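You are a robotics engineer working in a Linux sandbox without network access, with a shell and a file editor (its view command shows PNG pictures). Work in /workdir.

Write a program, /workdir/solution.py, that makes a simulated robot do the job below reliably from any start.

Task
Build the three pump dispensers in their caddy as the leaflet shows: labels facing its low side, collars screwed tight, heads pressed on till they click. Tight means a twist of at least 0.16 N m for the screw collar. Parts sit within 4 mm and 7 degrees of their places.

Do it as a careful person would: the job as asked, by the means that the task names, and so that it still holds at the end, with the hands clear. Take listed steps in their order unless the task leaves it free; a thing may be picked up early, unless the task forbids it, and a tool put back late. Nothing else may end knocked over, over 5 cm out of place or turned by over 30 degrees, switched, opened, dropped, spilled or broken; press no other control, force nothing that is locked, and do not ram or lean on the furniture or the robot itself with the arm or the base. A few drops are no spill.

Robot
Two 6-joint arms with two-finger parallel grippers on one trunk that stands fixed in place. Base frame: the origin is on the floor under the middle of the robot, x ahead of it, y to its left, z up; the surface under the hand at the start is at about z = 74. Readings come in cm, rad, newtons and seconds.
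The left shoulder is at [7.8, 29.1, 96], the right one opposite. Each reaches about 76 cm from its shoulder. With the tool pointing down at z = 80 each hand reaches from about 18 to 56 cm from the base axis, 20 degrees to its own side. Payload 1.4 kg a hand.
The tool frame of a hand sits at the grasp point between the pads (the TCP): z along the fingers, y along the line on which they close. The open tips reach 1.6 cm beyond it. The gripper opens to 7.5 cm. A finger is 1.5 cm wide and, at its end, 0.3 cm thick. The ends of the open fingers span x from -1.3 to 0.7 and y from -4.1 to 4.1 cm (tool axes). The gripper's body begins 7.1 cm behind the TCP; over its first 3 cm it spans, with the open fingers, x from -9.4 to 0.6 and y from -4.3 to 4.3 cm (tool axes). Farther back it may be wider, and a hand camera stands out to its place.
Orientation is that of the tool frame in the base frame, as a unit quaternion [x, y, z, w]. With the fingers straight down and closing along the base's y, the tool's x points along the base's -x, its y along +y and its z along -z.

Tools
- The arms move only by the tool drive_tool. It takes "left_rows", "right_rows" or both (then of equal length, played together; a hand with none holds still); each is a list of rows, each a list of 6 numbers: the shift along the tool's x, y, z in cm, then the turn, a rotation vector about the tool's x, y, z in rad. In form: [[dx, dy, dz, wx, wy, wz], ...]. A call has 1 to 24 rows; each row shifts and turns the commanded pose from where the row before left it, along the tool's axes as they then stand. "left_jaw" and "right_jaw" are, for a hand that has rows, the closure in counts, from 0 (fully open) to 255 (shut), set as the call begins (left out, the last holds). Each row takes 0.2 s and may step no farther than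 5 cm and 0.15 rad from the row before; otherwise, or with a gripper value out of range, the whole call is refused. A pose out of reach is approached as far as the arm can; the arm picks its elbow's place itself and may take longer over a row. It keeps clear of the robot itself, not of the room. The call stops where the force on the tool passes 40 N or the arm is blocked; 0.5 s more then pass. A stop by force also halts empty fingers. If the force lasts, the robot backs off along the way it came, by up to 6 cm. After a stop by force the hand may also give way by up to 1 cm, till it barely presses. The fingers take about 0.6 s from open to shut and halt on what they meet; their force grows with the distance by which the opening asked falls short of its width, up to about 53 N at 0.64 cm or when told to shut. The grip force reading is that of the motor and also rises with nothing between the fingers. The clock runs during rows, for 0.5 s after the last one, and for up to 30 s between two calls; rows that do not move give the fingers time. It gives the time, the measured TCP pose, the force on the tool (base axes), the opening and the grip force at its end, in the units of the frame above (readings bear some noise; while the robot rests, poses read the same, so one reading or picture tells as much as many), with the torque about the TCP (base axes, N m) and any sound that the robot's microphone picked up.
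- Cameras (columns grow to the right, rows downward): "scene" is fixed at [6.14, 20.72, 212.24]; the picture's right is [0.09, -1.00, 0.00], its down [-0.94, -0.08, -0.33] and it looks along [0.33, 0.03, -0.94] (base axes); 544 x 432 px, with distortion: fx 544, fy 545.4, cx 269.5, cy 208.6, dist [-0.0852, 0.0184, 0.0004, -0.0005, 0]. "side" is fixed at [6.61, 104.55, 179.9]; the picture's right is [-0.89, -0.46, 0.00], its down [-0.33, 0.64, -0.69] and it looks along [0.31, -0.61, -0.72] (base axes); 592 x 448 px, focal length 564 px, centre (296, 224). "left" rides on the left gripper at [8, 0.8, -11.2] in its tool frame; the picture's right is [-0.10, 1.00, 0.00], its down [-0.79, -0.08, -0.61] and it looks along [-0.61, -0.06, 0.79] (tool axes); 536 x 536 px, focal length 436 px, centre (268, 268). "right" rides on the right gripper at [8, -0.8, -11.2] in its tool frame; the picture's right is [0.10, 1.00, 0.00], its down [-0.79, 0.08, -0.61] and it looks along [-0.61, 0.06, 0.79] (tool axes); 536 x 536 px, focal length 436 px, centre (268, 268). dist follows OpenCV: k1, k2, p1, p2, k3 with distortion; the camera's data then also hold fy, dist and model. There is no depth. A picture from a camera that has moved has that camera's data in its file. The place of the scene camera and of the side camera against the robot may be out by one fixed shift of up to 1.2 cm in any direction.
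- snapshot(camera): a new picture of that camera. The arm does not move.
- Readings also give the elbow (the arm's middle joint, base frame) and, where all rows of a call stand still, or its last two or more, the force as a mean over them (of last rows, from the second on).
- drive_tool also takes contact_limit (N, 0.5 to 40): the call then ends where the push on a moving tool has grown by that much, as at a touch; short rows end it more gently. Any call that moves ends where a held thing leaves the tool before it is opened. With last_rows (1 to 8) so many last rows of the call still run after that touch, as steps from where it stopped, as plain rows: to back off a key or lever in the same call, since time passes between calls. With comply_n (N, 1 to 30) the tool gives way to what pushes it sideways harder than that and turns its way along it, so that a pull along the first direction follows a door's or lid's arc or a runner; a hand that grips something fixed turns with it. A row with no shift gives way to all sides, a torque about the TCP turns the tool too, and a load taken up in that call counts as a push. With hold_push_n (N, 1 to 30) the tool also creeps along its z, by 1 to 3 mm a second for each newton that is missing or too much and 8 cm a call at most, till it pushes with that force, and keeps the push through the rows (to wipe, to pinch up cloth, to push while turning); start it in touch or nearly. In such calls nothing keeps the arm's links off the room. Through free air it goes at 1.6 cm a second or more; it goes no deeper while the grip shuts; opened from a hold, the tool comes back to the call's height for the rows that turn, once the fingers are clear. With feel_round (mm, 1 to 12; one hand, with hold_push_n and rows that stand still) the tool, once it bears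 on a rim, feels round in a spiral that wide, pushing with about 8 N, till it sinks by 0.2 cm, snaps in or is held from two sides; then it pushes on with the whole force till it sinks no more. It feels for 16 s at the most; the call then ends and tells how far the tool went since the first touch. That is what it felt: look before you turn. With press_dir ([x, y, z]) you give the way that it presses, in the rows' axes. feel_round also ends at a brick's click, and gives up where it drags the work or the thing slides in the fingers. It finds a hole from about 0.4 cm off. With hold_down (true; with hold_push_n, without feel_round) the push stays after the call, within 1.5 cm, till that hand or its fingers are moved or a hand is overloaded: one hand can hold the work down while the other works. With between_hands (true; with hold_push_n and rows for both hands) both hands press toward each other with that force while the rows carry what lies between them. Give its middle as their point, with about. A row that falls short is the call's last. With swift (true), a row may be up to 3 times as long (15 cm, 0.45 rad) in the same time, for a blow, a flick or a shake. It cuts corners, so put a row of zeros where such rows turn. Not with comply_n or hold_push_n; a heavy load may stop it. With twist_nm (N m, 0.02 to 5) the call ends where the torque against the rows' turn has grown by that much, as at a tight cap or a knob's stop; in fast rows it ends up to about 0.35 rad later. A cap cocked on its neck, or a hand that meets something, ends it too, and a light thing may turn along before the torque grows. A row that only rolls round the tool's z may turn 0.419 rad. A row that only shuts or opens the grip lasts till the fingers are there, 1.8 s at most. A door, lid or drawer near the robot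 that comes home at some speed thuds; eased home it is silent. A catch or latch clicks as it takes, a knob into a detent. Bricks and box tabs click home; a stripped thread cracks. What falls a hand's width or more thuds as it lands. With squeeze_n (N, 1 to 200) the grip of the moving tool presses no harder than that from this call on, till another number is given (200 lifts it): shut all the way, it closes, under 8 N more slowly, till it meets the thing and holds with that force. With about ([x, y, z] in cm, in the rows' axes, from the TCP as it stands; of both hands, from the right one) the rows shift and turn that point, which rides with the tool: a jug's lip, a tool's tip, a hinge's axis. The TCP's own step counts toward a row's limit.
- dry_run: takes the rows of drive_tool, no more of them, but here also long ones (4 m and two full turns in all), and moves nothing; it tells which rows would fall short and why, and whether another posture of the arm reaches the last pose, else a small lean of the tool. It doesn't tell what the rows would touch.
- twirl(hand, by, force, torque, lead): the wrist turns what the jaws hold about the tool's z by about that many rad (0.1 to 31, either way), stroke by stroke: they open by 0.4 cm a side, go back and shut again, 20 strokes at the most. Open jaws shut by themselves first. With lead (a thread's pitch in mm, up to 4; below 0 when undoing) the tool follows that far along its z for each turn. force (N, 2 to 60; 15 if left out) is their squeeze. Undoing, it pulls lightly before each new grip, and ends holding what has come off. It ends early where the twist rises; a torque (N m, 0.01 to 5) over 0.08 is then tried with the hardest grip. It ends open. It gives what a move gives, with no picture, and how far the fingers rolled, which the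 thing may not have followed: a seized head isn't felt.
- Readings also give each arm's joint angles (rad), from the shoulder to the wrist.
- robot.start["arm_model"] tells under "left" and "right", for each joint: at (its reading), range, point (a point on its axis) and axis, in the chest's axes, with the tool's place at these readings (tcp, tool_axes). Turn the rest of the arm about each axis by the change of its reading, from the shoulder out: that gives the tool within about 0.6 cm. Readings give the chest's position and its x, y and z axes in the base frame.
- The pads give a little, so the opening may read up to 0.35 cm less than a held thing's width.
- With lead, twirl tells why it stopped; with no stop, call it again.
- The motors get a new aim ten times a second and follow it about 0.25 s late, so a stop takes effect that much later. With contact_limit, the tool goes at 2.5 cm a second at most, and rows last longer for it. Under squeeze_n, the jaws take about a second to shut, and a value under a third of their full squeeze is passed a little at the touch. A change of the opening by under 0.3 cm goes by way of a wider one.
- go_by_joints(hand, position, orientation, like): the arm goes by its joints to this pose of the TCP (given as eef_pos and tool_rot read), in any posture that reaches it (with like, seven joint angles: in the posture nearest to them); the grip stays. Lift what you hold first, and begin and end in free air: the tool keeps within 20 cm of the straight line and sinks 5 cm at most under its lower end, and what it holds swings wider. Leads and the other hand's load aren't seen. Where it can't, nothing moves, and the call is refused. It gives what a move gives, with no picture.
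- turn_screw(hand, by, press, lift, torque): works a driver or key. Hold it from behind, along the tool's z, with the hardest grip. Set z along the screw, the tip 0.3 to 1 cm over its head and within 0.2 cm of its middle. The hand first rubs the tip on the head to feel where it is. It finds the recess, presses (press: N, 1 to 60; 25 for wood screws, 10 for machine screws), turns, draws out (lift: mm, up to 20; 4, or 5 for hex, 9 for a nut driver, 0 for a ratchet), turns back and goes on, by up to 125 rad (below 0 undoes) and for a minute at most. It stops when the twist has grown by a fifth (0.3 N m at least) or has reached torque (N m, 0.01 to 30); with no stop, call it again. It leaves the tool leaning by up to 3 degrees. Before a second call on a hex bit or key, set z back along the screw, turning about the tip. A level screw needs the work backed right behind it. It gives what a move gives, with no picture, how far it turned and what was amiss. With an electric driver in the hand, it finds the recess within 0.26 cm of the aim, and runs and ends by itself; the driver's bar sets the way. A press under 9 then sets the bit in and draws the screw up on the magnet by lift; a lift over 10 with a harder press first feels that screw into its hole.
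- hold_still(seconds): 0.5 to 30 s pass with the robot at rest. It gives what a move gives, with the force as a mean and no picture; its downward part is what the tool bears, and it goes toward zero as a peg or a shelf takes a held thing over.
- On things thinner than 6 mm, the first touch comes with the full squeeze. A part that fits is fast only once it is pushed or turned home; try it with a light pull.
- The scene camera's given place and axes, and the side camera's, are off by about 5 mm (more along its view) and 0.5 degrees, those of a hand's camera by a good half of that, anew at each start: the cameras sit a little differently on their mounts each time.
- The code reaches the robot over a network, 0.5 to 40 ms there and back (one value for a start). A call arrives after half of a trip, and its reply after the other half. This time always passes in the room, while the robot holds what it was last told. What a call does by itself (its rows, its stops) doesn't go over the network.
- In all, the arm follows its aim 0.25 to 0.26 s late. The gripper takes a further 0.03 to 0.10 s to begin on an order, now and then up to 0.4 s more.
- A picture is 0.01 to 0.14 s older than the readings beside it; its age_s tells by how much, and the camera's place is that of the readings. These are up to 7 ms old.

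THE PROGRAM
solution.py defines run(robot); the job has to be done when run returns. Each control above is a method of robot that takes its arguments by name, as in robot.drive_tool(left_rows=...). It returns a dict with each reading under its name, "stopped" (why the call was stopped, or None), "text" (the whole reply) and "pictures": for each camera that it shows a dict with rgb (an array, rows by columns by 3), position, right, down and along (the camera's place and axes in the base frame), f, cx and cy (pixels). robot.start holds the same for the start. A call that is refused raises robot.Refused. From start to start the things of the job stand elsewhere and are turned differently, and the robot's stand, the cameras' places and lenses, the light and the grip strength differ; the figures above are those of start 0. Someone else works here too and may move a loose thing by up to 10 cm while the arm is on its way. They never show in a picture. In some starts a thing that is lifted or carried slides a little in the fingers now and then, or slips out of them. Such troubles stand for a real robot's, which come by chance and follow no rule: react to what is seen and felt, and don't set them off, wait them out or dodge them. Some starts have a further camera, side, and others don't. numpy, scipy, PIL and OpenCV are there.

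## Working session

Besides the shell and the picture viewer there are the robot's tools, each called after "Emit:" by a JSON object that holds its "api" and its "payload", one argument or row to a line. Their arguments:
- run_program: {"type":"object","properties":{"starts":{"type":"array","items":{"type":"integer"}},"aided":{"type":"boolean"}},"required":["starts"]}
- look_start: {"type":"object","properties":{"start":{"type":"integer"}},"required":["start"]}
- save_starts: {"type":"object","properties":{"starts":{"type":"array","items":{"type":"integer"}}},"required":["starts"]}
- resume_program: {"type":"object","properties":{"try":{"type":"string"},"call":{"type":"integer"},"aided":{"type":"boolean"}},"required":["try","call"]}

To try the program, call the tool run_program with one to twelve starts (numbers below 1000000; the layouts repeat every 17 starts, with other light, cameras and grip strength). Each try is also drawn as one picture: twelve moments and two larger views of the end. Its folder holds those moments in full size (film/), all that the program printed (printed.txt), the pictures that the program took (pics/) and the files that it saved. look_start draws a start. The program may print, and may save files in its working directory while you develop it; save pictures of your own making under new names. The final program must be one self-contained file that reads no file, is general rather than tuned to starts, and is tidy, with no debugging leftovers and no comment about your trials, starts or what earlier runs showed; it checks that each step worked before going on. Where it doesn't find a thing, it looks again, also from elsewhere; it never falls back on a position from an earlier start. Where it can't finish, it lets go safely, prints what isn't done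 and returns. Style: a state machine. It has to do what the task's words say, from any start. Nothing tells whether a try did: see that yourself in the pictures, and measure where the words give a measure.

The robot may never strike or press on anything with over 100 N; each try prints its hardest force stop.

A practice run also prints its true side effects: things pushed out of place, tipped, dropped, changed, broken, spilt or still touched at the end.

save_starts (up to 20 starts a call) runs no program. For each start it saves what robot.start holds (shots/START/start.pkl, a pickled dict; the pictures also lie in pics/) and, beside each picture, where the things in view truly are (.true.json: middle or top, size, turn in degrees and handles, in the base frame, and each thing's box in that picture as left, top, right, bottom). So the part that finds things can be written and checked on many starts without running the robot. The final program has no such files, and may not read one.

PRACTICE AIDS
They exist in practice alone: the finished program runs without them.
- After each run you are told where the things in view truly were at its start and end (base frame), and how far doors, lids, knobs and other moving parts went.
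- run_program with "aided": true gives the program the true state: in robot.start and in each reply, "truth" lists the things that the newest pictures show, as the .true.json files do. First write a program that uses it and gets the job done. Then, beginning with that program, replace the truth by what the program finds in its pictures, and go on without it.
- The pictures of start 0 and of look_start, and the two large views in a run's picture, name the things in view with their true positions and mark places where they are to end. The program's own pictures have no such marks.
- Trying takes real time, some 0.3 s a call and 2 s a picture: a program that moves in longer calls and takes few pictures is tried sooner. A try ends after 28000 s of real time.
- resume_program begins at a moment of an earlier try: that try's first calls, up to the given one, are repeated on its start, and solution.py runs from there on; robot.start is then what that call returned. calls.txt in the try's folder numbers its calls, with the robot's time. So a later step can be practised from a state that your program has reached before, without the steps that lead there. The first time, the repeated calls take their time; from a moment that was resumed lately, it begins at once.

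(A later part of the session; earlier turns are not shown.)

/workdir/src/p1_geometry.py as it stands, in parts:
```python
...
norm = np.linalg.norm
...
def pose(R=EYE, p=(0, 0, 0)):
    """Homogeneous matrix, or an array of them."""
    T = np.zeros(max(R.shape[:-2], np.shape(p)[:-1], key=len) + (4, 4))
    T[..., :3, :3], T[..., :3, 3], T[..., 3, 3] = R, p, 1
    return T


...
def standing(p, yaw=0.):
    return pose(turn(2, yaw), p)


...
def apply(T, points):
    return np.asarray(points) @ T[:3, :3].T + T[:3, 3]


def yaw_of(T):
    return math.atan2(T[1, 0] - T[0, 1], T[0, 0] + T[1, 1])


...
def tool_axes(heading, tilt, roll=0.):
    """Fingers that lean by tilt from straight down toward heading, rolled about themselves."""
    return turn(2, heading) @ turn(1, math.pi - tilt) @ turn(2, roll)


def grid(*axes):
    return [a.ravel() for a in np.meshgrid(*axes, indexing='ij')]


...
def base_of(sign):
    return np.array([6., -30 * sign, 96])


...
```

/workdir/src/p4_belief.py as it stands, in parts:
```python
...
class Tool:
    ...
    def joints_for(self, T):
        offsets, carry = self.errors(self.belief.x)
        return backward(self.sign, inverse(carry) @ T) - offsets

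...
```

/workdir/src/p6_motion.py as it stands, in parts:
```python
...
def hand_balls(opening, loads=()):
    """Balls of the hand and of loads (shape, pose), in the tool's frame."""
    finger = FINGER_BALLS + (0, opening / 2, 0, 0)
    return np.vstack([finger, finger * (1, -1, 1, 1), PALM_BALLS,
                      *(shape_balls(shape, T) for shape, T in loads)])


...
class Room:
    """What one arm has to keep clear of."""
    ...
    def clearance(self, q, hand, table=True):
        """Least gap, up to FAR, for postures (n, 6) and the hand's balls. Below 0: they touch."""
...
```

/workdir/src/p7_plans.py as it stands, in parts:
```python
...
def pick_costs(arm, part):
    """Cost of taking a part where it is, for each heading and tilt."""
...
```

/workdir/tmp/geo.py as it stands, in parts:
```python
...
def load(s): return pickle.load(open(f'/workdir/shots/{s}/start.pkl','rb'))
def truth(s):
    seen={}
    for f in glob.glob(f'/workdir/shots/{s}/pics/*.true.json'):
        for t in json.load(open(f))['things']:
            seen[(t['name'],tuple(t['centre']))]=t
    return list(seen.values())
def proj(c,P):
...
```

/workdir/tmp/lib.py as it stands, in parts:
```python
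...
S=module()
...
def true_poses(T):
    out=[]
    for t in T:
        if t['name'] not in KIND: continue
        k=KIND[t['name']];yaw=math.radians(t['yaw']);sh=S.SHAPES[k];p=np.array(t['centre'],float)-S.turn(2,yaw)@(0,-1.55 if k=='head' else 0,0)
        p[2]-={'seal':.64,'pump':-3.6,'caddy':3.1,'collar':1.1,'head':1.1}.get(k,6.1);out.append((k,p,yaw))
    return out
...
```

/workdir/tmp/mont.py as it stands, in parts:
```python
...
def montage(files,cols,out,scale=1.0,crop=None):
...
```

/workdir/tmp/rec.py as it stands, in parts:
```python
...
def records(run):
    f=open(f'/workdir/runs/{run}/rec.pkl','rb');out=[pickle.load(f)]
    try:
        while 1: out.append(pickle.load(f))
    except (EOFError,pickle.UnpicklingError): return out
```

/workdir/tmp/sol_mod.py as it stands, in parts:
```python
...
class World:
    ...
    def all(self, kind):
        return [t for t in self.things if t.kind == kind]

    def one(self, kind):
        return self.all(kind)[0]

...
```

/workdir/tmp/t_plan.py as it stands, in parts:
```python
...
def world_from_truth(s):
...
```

```bash
cd /workdir; cat tmp/lib.py tmp/ed.py tmp/rec.py tmp/mont.py tmp/t_plan.py tmp/geo.py; ls runs/012_start12 | head -80; cat shots/12/pics/000_scene.true.json | head -c 2500
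```

```text
import sys,glob,types,pickle,json,cv2,numpy as np,math,time
sys.path[:0]=['/workdir/tmp']
np.set_printoptions(precision=2,suppress=True,linewidth=200)
def module():
    src=''.join(open(f).read() for f in sorted(glob.glob('/workdir/src/p*.py')))
    open('/workdir/tmp/sol_mod.py','w').write(src)
    import sol_mod;return sol_mod
S=module()
KIND={'neck seal':'seal','screw collar':'collar','pump head':'head','caddy':'caddy','pump':'pump',**{c+' bottle':c for c in('green','brown','blue')}}
def true_poses(T):
    out=[]
    for t in T:
        if t['name'] not in KIND: continue
        k=KIND[t['name']];yaw=math.radians(t['yaw']);sh=S.SHAPES[k];p=np.array(t['centre'],float)-S.turn(2,yaw)@(0,-1.55 if k=='head' else 0,0)
        p[2]-={'seal':.64,'pump':-3.6,'caddy':3.1,'collar':1.1,'head':1.1}.get(k,6.1);out.append((k,p,yaw))
    return out
def compare(world,T):
    o=[];TP=true_poses(T)
    for t in world.things:
        if t.kind in('rack','leaflet'):
            o.append('%s %s'%(t.kind,'%.0f,%.0f,%.0f'%(*t.p[:2],math.degrees(S.yaw_of(t.T))) if t.located else '--'));continue
        if not t.located:o.append(t.kind+' --');continue
        k,p,yaw=min([a for a in TP if a[0]==t.kind],key=lambda a:np.linalg.norm(a[1]-t.p))
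        o.append('%s%s %.1f%s'%(t.kind[:4],'?'*int(t.doubted),np.linalg.norm(p-t.p),'/%.0f'%math.degrees(S.wrap(S.yaw_of(t.T)-yaw,t.shape.period)) if t.shape.period else ''))
    return ' | '.join(o)
def overlay(world,name,pic,k=1.5):
    st=S.Study(world,name,pic);im=cv2.resize(pic['rgb'][:,:,::-1].copy(),None,fx=k,fy=k,interpolation=cv2.INTER_CUBIC);v=st.view
    tool=st.camera.parent
    for s in st.sight([t for t in world.things if t.located]+(list(tool.fingers.values()) if tool else [])):
        u=v.project(S.apply(s.thing.T,s.points));e,c=st.photo.edges(s.thing.shape.colour,u,s.normals,2.5)
        for a,ee,cc in zip(u,e,c): cv2.circle(im,tuple(np.round((a+.5)*k-.5).astype(int).tolist()),1,(0,255,0) if cc>.3 and abs(ee)<1.2 else (0,0,255),-1 if k>1.6 else 0)
    return im
import glob
def rep(old,new,count=1):
    hits=[f for f in sorted(glob.glob('/workdir/src/*.py')) if old in open(f).read()]
    assert len(hits)==1,(len(hits),old)
    s=open(hits[0]).read();assert count==0 or s.count(old)==count,(s.count(old),old)
    open(hits[0],'w').write(s.replace(old,new))
def between(a,b,new):
    hits=[f for f in sorted(glob.glob('/workdir/src/*.py')) if a in open(f).read()]
    assert len(hits)==1,(len(hits),a)
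    s=open(hits[0]).read();assert s.count(a)==1,(s.count(a),a);i=s.index(a);j=len(s) if b is None else s.index(b,i+len(a))
    open(hits[0],'w').write(s[:i]+new+s[j:])
import pickle,cv2,numpy as np
def records(run):
    f=open(f'/workdir/runs/{run}/rec.pkl','rb');out=[pickle.load(f)]
    try:
        while 1: out.append(pickle.load(f))
    except (EOFError,pickle.UnpicklingError): return out
import sys,cv2,numpy as np
def montage(files,cols,out,scale=1.0,crop=None):
    ims=[]
    for f in files:
        im=cv2.imread(f) if isinstance(f,str) else f
        if crop: im=im[crop[1]:crop[3],crop[0]:crop[2]]
        if scale!=1: im=cv2.resize(im,None,fx=scale,fy=scale,interpolation=cv2.INTER_CUBIC if scale>1 else cv2.INTER_AREA)
        ims.append(im)
    h=max(i.shape[0] for i in ims);w=max(i.shape[1] for i in ims)
    rows=(len(ims)+cols-1)//cols
    M=np.zeros((rows*h,cols*w,3),np.uint8)
    for k,i in enumerate(ims):
        M[k//cols*h:k//cols*h+i.shape[0],k%cols*w:k%cols*w+i.shape[1]]=i
    cv2.imwrite(out,M)
if __name__=='__main__':
    montage(sys.argv[4:],int(sys.argv[2]),sys.argv[1],float(sys.argv[3]))
from lib import *
from geo import load,truth
def world_from_truth(s):
    st=load(s);b=S.Builder(types.SimpleNamespace(start=st));w=b.world
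    w.look('scene',st['pictures']['scene'])
    for t in w.things:
        if t.kind not in('rack','leaflet','pump'):t.located=False
    for k,p,yaw in true_poses(truth(s)):
        if k=='pump':continue
        t=next((t for t in w.all(k) if not t.located),None)
        if t:t.put(None,S.standing((p[0],p[1],74),yaw),S.ON_TABLE*.1)
    return b
if __name__=='__main__':
  for s in map(int,sys.argv[1:]):
    b=world_from_truth(s);w=b.world;o=[];t0=time.time()
    for job in b.jobs:
        b.job=job
        parts=[t for t in w.all(job.kind) if t.located and not t.fitted]
        plans=[S.best_carry(arm,part,S.pick_costs(arm,part),S.place_costs(arm,part,b.goal())) for arm in b.arms for part in parts]
        if not plans:o.append(job.kind+' none');continue
        p=min(plans,key=lambda p:p.cost)
        o.append('%s %s%.1f/%.0f'%(job.kind[:2],p.arm.side[0].upper(),p.cost,math.degrees(math.atan2(-p.grip[2,0],-p.grip[2,2]))))
        p.part.put(None,b.goal(),S.ON_TABLE*.1);p.part.fitted=True
    print(s,'%.0fs'%(time.time()-t0),' | '.join(o))
import numpy as np,cv2,pickle,json,glob
def load(s): return pickle.load(open(f'/workdir/shots/{s}/start.pkl','rb'))
def truth(s):
    seen={}
    for f in glob.glob(f'/workdir/shots/{s}/pics/*.true.json'):
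        for t in json.load(open(f))['things']:
            seen[(t['name'],tuple(t['centre']))]=t
    return list(seen.values())
def proj(c,P):
    P=np.asarray(P,float)
    R=np.array([c['right'],c['down'],c['along']],float)
    q=(P-np.array(c['position']))@R.T
    x=q[...,0]/q[...,2];y=q[...,1]/q[...,2]
    if 'dist' in c:
        k1,k2,p1,p2,k3=c['dist'];r=x*x+y*y;g=1+k1*r+k2*r*r+k3*r**3
        x,y=x*g+2*p1*x*y+p2*(r+2*x*x),y*g+p1*(r+2*y*y)+2*p2*x*y
    return np.stack([c['f']*x+c['cx'],c.get('fy',c['f'])*y+c['cy']],-1)
c0170_align.pkl
c0177_seat.pkl
c0232_release.pkl
c0236_choose.pkl
c0236_fetch.pkl
c0247_align.pkl
c0255_seat.pkl
c0265_release.pkl
c0269_choose.pkl
calls.txt
film
film.png
log.txt
o0172_left.jpg
o0176_left.jpg
o0228_left.jpg
o0230_left.jpg
o0232_left.jpg
o0236_left.jpg
o0239_left.jpg
o0243_left.jpg
o0247_left.jpg
o0249_left.jpg
o0252_left.jpg
o0269_left.jpg
pics
printed.txt
rec.pkl
solution.py
{"time_s": 0.0, "things": [{"name": "caddy", "centre": [49.2, 22.8, 77.1], "size": [23.4, 7.2, 6.2], "yaw": 112.0, "tilt": 0, "foot_top_z": [74.0, 80.2], "box": [233, 263, 325, 326]}, {"name": "green bottle", "centre": [36.7, 31.0, 80.1], "size": [5.1, 5.1, 12.2], "yaw": -171.0, "tilt": 0, "foot_top_z": [74.0, 86.2], "box": [320, 270, 348, 298]}, {"name": "neck seal", "centre": [29.7, 32.0, 74.6], "size": [2.4, 2.4, 1.3], "yaw": -146.0, "tilt": 0, "foot_top_z": [74.0, 75.3], "box": [346, 267, 356, 276]}, {"name": "pump", "centre": [50.0, -7.0, 82.4], "size": [2.4, 2.4, 15.2], "yaw": -90.0, "tilt": 0, "foot_top_z": [74.8, 90.0], "box": [195, 203, 204, 213]}, {"name": "brown bottle", "centre": [40.7, 45.9, 80.1], "size": [5.1, 5.1, 12.2], "yaw": -100.0, "tilt": 0, "foot_top_z": [74.0, 86.2], "box": [347, 325, 380, 351]}, {"name": "neck seal", "centre": [43.3, 53.8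, 74.6], "size": [2.4, 2.4, 1.3], "yaw": -69.0, "tilt": 0, "foot_top_z": [74.0, 75.3], "box": [369, 361, 379, 371]}, {"name": "pump", "centre": [50.0, -13.0, 82.4], "size": [2.4, 2.4, 15.2], "yaw": -90.0, "tilt": 0, "foot_top_z": [74.8, 90.0], "box": [181, 187, 190, 197]}, {"name": "blue bottle", "centre": [23.5, 38.6, 80.1], "size": [5.1, 5.1, 12.2], "yaw": 111.0, "tilt": 0, "foot_top_z": [74.0, 86.2], "box": [372, 258, 403, 284]}, {"name": "neck seal", "centre": [27.5, -4.2, 74.6], "size": [2.4, 2.4, 1.3], "yaw": 51.0, "tilt": 0, "foot_top_z": [74.0, 75.3], "box": [265, 174, 273, 182]}, {"name": "pump", "centre": [50.0, -19.0, 82.4], "size": [2.4, 2.4, 15.2], "yaw": -90.0, "tilt": 0, "foot_top_z": [74.8, 90.0], "box": [168, 172, 176, 182]}, {"name": "screw collar", "centre": [41.8, 7.0, 75.1], "size": [3.2, 3.2, 2.2], "yaw": 90.0, "tilt": 0, "foot_top_z": [74.0, 76.2], "box": [254, 230, 265, 242]}, {"name": "pump head", "centre": [37.4, 18.1, 75.1], "size": [2.5, 5.6, 2.2], "yaw": 157.0, "tilt": 0, "foot_top_z": [74.0, 76.2], "box": [291, 244, 301, 263]}, {"name": "screw collar", "centre": [21.6, -10.3, 75.1], "size": [3.2, 3.2, 2.2], "yaw": -159.0, "tilt": 0, "foot_top_z": [74.0, 76.2], "box": [265, 147, 276, 159]}, {"name": "pump head", "centre": [36.1, 2.4, 75.1], "size": [2.5, 5.6, 2.2], "yaw": 87.0, "tilt": 0, "foot_top_z": [74.0, 76.2], "box": [255, 204, 271, 218]}, {"name": "screw collar", "centre": [41.4, -3.6, 75.1], "size": [3.2, 3.2, 2.2], "yaw": 83.0, "tilt": 0, "foot_top_z": [74.0, 76.2], "box": [231, 203, 242, 216]}, {"name": "pump head", "centre": [29.2, 19.4, 75.1], "size": [2.5, 5
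```

View /workdir/start0/pics/000_side.png

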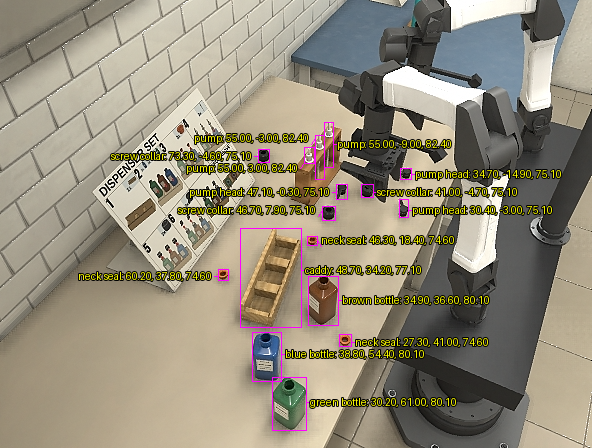

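```bash
cd /workdir; cat runs/008_start13/log.txt | cut -c1-200 | head -70; ls runs/008_start13/pics | head -50
```

```text
[0 0s] == begin 
[0 0s] look left 0.2s fin0.98 fin0.99
[0 1s] look right 0.1s fin0.99 fin0.73
[0 5s] look scene 4.2s gre0.62 blu0.57 sea0.70 sea0.82 cad0.69 bro0.84 rac0.76 col1.00 col1.00 col1.00 hea0.98 hea0.92 hea0.98 pum1.00 pum1.00 pum1.00
[0 6s] look side 1.2s gre0.84 blu0.64 sea0.54 sea0.77 cad0.88 bro0.85 rac0.94 col1.00 col1.00 col1.00 hea0.95 hea0.97 hea0.98 pum0.47 pum0.52 pum0.54
[0 7s] == survey 
[3 19s] look scene 1.4s gre0.63 blu0.63 sea0.73 sea0.50 cad0.69 bro0.53 rac0.78 col1.00 col1.00 col1.00 hea0.98 hea0.93 hea0.98 pum1.00 pum1.00 pum1.00
[4 23s] look side 0.7s gre0.86 blu0.81 sea0.56 sea1.00 sea0.73 cad0.88 bro0.88 rac0.94 col1.00 col1.00 col1.00 hea0.98 hea0.97 hea0.98 pum0.48 pum0.54 pum0.63
[6 29s] look left 2.1s fin1.00 fin0.99 gre0.68 cad0.96 bro1.00 col1.00 hea0.96
[8 36s] look left 1.8s fin0.99 fin0.98 rac0.99 pum0.75 pum0.76 pum0.65
[10 43s] look left 1.6s fin0.96 fin0.91 gre0.76 blu0.98 sea1.00 cad0.76 bro0.76
[12 50s] look left 1.9s fin0.94 fin0.85 blu0.73 sea1.00 bro0.78
[14 56s] look left 1.0s fin0.85 fin0.99 blu0.94 sea0.99 bro0.80
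[14 56s] == choose 
[14 56s] == fetch green bottle left cost 0.67 tilt 10 [28.34 70.12 74.  ]
[15 58s]   jaws (4.82,) 4.81 0.1
[17 60s] look left 0.3s fin0.98 fin0.99 gre0.68 blu0.42 sea1.00 bro0.69
[17 60s]       green true [27.9 69.2 80.1] yaw -34.0 tilt 0 err [0.43 0.88 0.  ] dyaw -0.1 lean 0.0
[18 62s]   settle 0 calls err 0.45 [0.11 0.01 0.11]
[19 64s] look left 0.4s fin0.98 fin0.99 gre0.74 bro0.70
[19 64s]       green true [27.9 69.2 80.1] yaw -34.0 tilt 0 err [0.42 0.88 0.  ] dyaw -0.2 lean 0.0
[27 73s]   settle 7 calls err 2.40 [-0.03 -0.09 -0.29]
[28 75s]   jaws (0, 45) 2.34 41.4
[30 79s] look left 0.2s gre0.68 bro0.65
[30 79s]       green true [27.7 69.3 82.9] yaw -34.0 tilt 0 err [0.6  0.73 0.09] dyaw -0.6 lean 0.5
[30 79s] == align green bottle
[32 88s] look left 0.2s gre0.70 sea0.97 cad1.00 hea0.92
[32 88s]       green true [19.6 57.9 86.9] yaw -132.0 tilt 1 err [0.34 0.74 0.14] dyaw -0.8 lean 0.8
[32 88s]       caddy true [25.8 52.1 77.1] yaw -43.0 tilt 0 err [0.39 0.77 0.01] dyaw -0.3 lean 0.0
[33 90s]   settle 0 calls err 0.53 [ 0.03  0.06 -0.13]
[34 92s] look left 0.2s gre0.62 sea1.00 cad1.00 hea0.89
[34 92s]       green true [20.1 57.6 84.6] yaw -133.0 tilt 0 err [0.36 0.81 0.11] dyaw -0.5 lean 0.1
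[34 92s]       caddy true [25.8 52.1 77.1] yaw -43.0 tilt 0 err [0.39 0.76 0.01] dyaw -0.3 lean 0.0
[37 97s]   settle 3 calls err 0.69 [ 0.   -0.02 -0.12]
[37 97s] == seat green bottle
[38 102s]   st  F [-0.8, -0.8, 9.4] M [-0.05, -0.02, 0.0] lag [ -2  26  28 -42 -11 -14] open 2.34 part-goal [-0.05 -0.02  0.73]
[39 104s]   st  F [-0.9, -1.0, 14.8] M [-0.05, -0.01, 0.02] lag [  4  48  36 -38 -14 -13] open 2.34 part-goal [-0.08 -0.02  0.71]
[39 104s] == release green bottle
[41 106s]   jaws (4.02,) 4.01 0.1
[43 110s] look left 0.3s fin0.99 fin0.98 gre0.81 sea0.95 cad0.92 hea0.93
[43 110s]       green true [20.  57.4 81.3] yaw -133.0 tilt 0 err [0.39 0.85 0.09] dyaw -0.7 lean 0.4
[43 110s]       caddy true [25.8 52.1 77.1] yaw -43.0 tilt 0 err [0.39 0.77 0.01] dyaw -0.3 lean 0.0
[43 110s] == choose green bottle
[43 110s] == fetch brown bottle left cost 0.67 tilt 10 [ 7.18 67.1  74.01]
[44 112s]   jaws (4.82,) 4.82 0.0
[46 115s] look left 0.3s fin1.00 fin0.98 blu0.71 sea0.92 bro0.65
[46 115s]       brown true [ 6.8 66.1 80.1] yaw -17.0 tilt 0 err [0.39 0.99 0.01] dyaw -0.4 lean 0.0
[47 117s]   settle 0 calls err 0.49 [-0.11 -0.05  0.08]
[48 118s] look left 0.2s fin1.00 fin0.99 blu0.72 sea0.97 bro0.78
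[48 118s]       brown true [ 6.8 66.1 80.1] yaw -17.0 tilt 0 err [0.39 0.99 0.01] dyaw -0.3 lean 0.0
[50 121s]   settle 1 calls err 1.01 [-0.07 -0.1  -0.04]
[51 122s]   jaws (0, 45) 2.3 41.9
[53 127s] look left 0.2s blu0.83 sea0.97 bro0.71
[53 127s]       brown true [ 6.8 65.8 82.8] yaw -17.0 tilt 1 err [0.42 0.96 0.  ] dyaw -0.3 lean 0.8
[53 127s] == align brown bottle
[56 145s] look left 0.4s sea1.00 cad0.90 bro0.58 rac1.00 col0.93 col1.00 hea0.92 hea0.94 hea0.97
[56 145s]       brown true [25.7 51.6 86.2] yaw -133.0 tilt 0 err [0.34 0.67 0.04] dyaw -0.3 lean 1.2
[56 145s]       caddy true [25.8 52.1 77.1] yaw -43.0 tilt 0 err [0.4  0.75 0.  ] dyaw -0.3 lean 0.0
[57 148s]   settle 0 calls err 0.88 [0.04 0.07 0.32]
[58 150s] look left 0.4s sea1.00 cad0.75 bro0.52 rac1.00 col0.89 col1.00 hea0.91 hea0.88 hea0.95
[58 150s]       brown true [25.8 52.1 85.1] yaw -133.0 tilt 1 err [0.33 0.74 0.  ] dyaw -0.4 lean 0.3
[58 150s]       caddy true [25.8 52.1 77.1] yaw -43.0 tilt 0 err [0.4  0.75 0.  ] dyaw -0.3 lean 0.0
[64 162s]   settle 6 calls err 0.86 [-0.05 -0.   -0.05]
[64 162s] == seat brown bottle
[65 166s]   st  F [-0.9, 0.7, 6.0] M [-0.21, 0.08, -0.1] lag [ -1  23  22 -44  10   9] open 2.31 part-goal [ 0.03 -0.08  0.59]
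[66 169s]   st  F [0.1, -0.8, 11.8] M [-0.28, 0.15, 0.02] lag [ -1  38  37 -44 -12 -14] open 2.31 part-goal [-0.17  0.03  0.53]
[66 169s] == release brown bottle
[68 172s]   jaws (4.02,) 4.0 0.0
[70 175s] look left 0.5s fin0.87 fin0.99 sea1.00 cad0.86 bro0.72 rac1.00 col1.00 col1.00 hea0.91 hea0.91 hea0.98
[70 175s]       brown true [25.8 52.3 81.3] yaw -132.0 tilt 0 err [0.4  0.66 0.05] dyaw -0.4 lean 0.6
000_left.json
000_left.png
000_right.json
000_right.png
000_scene.json
000_scene.png
000_side.json
000_side.png
004_scene.json
004_scene.png
005_side.json
005_side.png
007_left.json
007_left.png
010_left.json
010_left.png
013_left.json
013_left.png
015_left.json
015_left.png
018_left.json
018_left.png
021_left.json
021_left.png
024_left.json
024_left.png
037_left.json
037_left.png
040_left.json
040_left.png
042_left.json
042_left.png
053_left.json
053_left.png
057_left.json
057_left.png
059_left.json
059_left.png
065_left.json
065_left.png
069_left.json
069_left.png
072_left.json
072_left.png
086_left.json
086_left.png
090_left.json
090_left.png
092_left.json
092_left.png
```

```bash
cd /workdir/tmp; export OMP_NUM_THREADS=1 OPENBLAS_NUM_THREADS=1; cat > t_faces.py <<'E'
from lib import *
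from geo import load,truth,proj
from mont import montage
# faces of the bottles, rectified from the start pictures with the true poses
rows={k:[] for k in range(4)}
for s in range(17):
    st=load(s)
    for name,pic in st['pictures'].items():
        for k,p,yaw in true_poses(truth(s)):
            if k not in S.COLOURS: continue
            T=S.standing(p,yaw)
            for f in range(4):
                F=T@S.standing((0,0,0),f*np.pi/2)   # face at -y of F
                c=S.apply(F,(0,-2.5,6));n=-F[:3,1];to=np.array(pic['position'])-c;d=np.linalg.norm(to)
                sc=pic['f']/d*(n@to/d)
                if sc<2.9: continue
                x,z=np.meshgrid(np.linspace(-4.5,4.5,90),np.linspace(13,-1,140))
                u=proj(pic,S.apply(F,np.stack([x,0*x-2.5,z],-1).reshape(-1,3))).reshape(140,90,2).astype(np.float32)
                if u.min()<0 or u[...,0].max()>pic['rgb'].shape[1] or u[...,1].max()>pic['rgb'].shape[0]: continue
                im=cv2.remap(pic['rgb'][:,:,::-1].copy(),u,None,cv2.INTER_CUBIC);cv2.putText(im,'%d f%d'%(s,f),(2,12),0,.4,(0,0,255),1)
                rows[f].append((sc,im))
ims=[]
for f in range(4):
    r=[im for sc,im in sorted(rows[f],key=lambda a:-a[0])][:13];print(f,len(rows[f]))
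    ims+=r+[np.zeros((140,90,3),np.uint8)]*(13-len(r))
montage(ims,13,'/workdir/pics/faces.png')
E
python t_faces.py
```

```text
0 12
1 11
2 13
3 11
```

View /workdir/pics/faces.png

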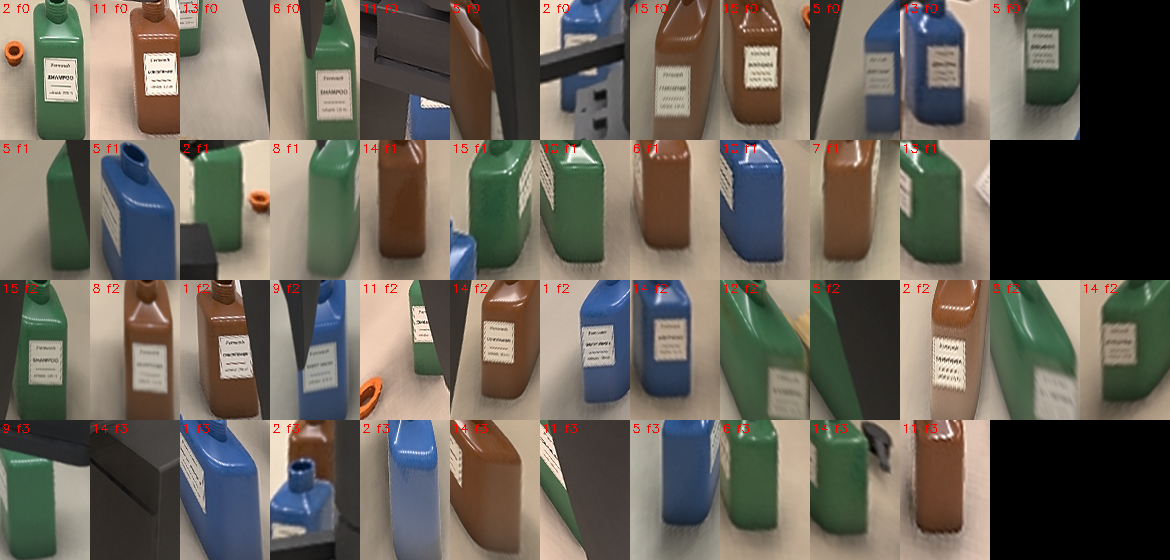

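```bash
cd /workdir/tmp; export OMP_NUM_THREADS=1 OPENBLAS_NUM_THREADS=1; cat > t_far.py <<'E'
from t_plan import *
for s,kind in ((0,'collar'),(6,'seal'),(14,'head'),(16,'collar'),(2,'collar'),(3,'collar'),(6,'collar')):
    b=world_from_truth(s);w=b.world
    for part in w.all(kind):
        if not part.located: continue
        pk=[S.pick_costs(a,part).min() for a in b.arms]
        if min(pk)<2.: continue
        print('start',s,kind,part.p,'pick',np.round(pk,1),'caddy',w.one('caddy').p,'rack',w.one('rack').p,np.degrees(S.yaw_of(w.one('rack').T)).round())
        for arm in b.arms:
            out=math.atan2(*(part.p-S.base_of(arm.tool.sign))[1::-1]);d=np.linalg.norm((part.p-S.base_of(arm.tool.sign))[:2])
            h,t,r=S.grid(out+np.radians(np.arange(-60,61,5)),np.radians(np.arange(30,86,4)),np.radians(np.arange(-150,151,10)))
            R=S.tool_axes(h,t,r);T=S.pose(R,part.p+(0,0,part.shape.height)-R@np.array([.15,0,1.44]))
            q=arm.tool.joints_for(T);g=S.Room(arm,[part],False).clearance(q,S.hand_balls(0))
            ok=g>.8
            print('  ',arm.side,'%.1f'%d,ok.sum())
            if ok.any():
                for k in sorted(np.flatnonzero(ok),key=lambda k:-min(q[k,2],.9)-.2*min(g[k],2))[:3]: print('      h %.0f t %.0f r %.0f gap %.1f'%(np.degrees(h[k]-out),np.degrees(t[k]),np.degrees(r[k]),g[k]),q[k])
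                k=min(np.flatnonzero(ok),key=lambda k:t[k]);print('      least tilt h %.0f t %.0f r %.0f gap %.1f'%(np.degrees(h[k]-out),np.degrees(t[k]),np.degrees(r[k]),g[k]),q[k])
E
python t_far.py; grep -h -i "heard" /workdir/runs/01[02]_start12/log.txt | head; python - <<'E'
from rec import *
R=records('012_start12')
for n,k,r in R[1:]:
    if 'heard' in r['text']: print(r.keys(),r['text'][-300:])
R=records('010_start12')
print(R[0]['text'][:300],R[0]['stopped'])
E
```

```text
start 0 collar [73.3 -4.6 74. ] pick [inf inf] caddy [48.7 34.2 74. ] rack [56.   -3.35 74.  ] 90.0
   left 75.7 0
   right 71.9 85
      h 0 t 50 r 110 gap 1.8 [0.29 1.41 0.77 0.09 1.51 1.87]
      h 35 t 58 r -80 gap 1.8 [ 0.28  1.42  0.76  0.07  0.99 -1.81]
      h 35 t 62 r -60 gap 1.8 [ 0.27  1.43  0.75 -0.    0.96 -1.42]
      least tilt h -5 t 42 r 110 gap 1.9 [0.31 1.55 0.36 0.5  1.59 1.95]
start 6 seal [39.6 92.9 74. ] pick [inf inf] caddy [46.1 44.3 74. ] rack [50.68 16.49 74.  ] 90.0
   left 71.3 369
      h -15 t 58 r 60 gap 0.9 [-1.08  1.35  0.91 -0.12  1.36 -1.2 ]
      h 10 t 58 r -60 gap 0.9 [-1.11  1.35  0.91 -0.13  1.7   1.12]
      h 15 t 58 r -60 gap 0.9 [-1.08  1.35  0.91 -0.12  1.8   1.18]
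      least tilt h -15 t 42 r 90 gap 1.0 [-1.06  1.6   0.26  0.57  1.42 -1.76]
   right 127.4 0
start 14 head [ 75.67 -10.62  74.  ] pick [inf inf] caddy [32.4 27.7 74. ] rack [55.34 -7.95 74.  ] 90.0
   left 80.7 0
   right 72.3 132
      h 0 t 50 r 110 gap 1.6 [0.2  1.44 0.71 0.12 1.51 1.87]
      h 0 t 54 r 90 gap 1.5 [0.19 1.44 0.72 0.04 1.51 1.53]
      h 0 t 58 r 60 gap 1.6 [ 0.2   1.44  0.7  -0.01  1.51  1.01]
      least tilt h -15 t 46 r 90 gap 1.0 [0.25 1.52 0.43 0.4  1.74 1.74]
start 16 collar [67.5 -1.6 74. ] pick [inf inf] caddy [39.6 32.4 74. ] rack [55.95  1.63 74.  ] 90.0
   left 69.1 4
      h -25 t 46 r -140 gap 1.0 [0.31 1.45 0.66 0.32 1.15 2.  ]
      h -25 t 42 r -140 gap 1.7 [0.32 1.54 0.43 0.54 1.19 1.98]
      h -25 t 46 r -130 gap 0.9 [0.31 1.51 0.52 0.4  1.15 1.83]
      least tilt h -15 t 38 r -130 gap 0.9 [0.36 1.47 0.51 0.54 1.34 1.97]
   right 67.7 24
      h 25 t 50 r -10 gap 1.3 [ 0.36  1.34  0.7   0.29  1.19 -0.51]
      h 25 t 50 r -20 gap 0.9 [ 0.38  1.31  0.78  0.25  1.2  -0.68]
      h 25 t 46 r 130 gap 0.8 [0.26 1.39 0.78 0.27 1.15 1.82]
      least tilt h 10 t 34 r 120 gap 1.1 [0.33 1.41 0.57 0.59 1.41 1.86]
[261 313s] TEXT None ['heard: snap']
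dict_keys(['stopped', 'text', 't', 'left_eef_pos', 'left_tool_rot', 'left_force', 'left_mean force', 'left_moment', 'left_opening', 'left_grip_force', 'left_joint angles', 'left_elbow', 'right_eef_pos', 'right_tool_rot', 'right_force', 'right_mean force', 'right_moment', 'right_opening', 'right_grip_force', 'right_joint angles', 'right_elbow', "left joints allow a turn about the tool's z of", 'chest position', 'chest axes', 'heard', 'stops so far', 'truth', 'pictures'])  angles: [-2.105, -0.01, 0.0, 1.41, 1.524, 1.571, -0.003]
right_elbow: [5.01, -31.54, 122.26]
left joints allow a turn about the tool's z of: [2.793, -1.396]
chest position: [-0.01, -0.0, 96.01]
chest axes: [[1.0, 0.0, 0.0002], [0.0, 1.0, 0.0001], [-0.0002, -0.0001, 1.0]]
heard: snap
stops so far: 1
taken None
```

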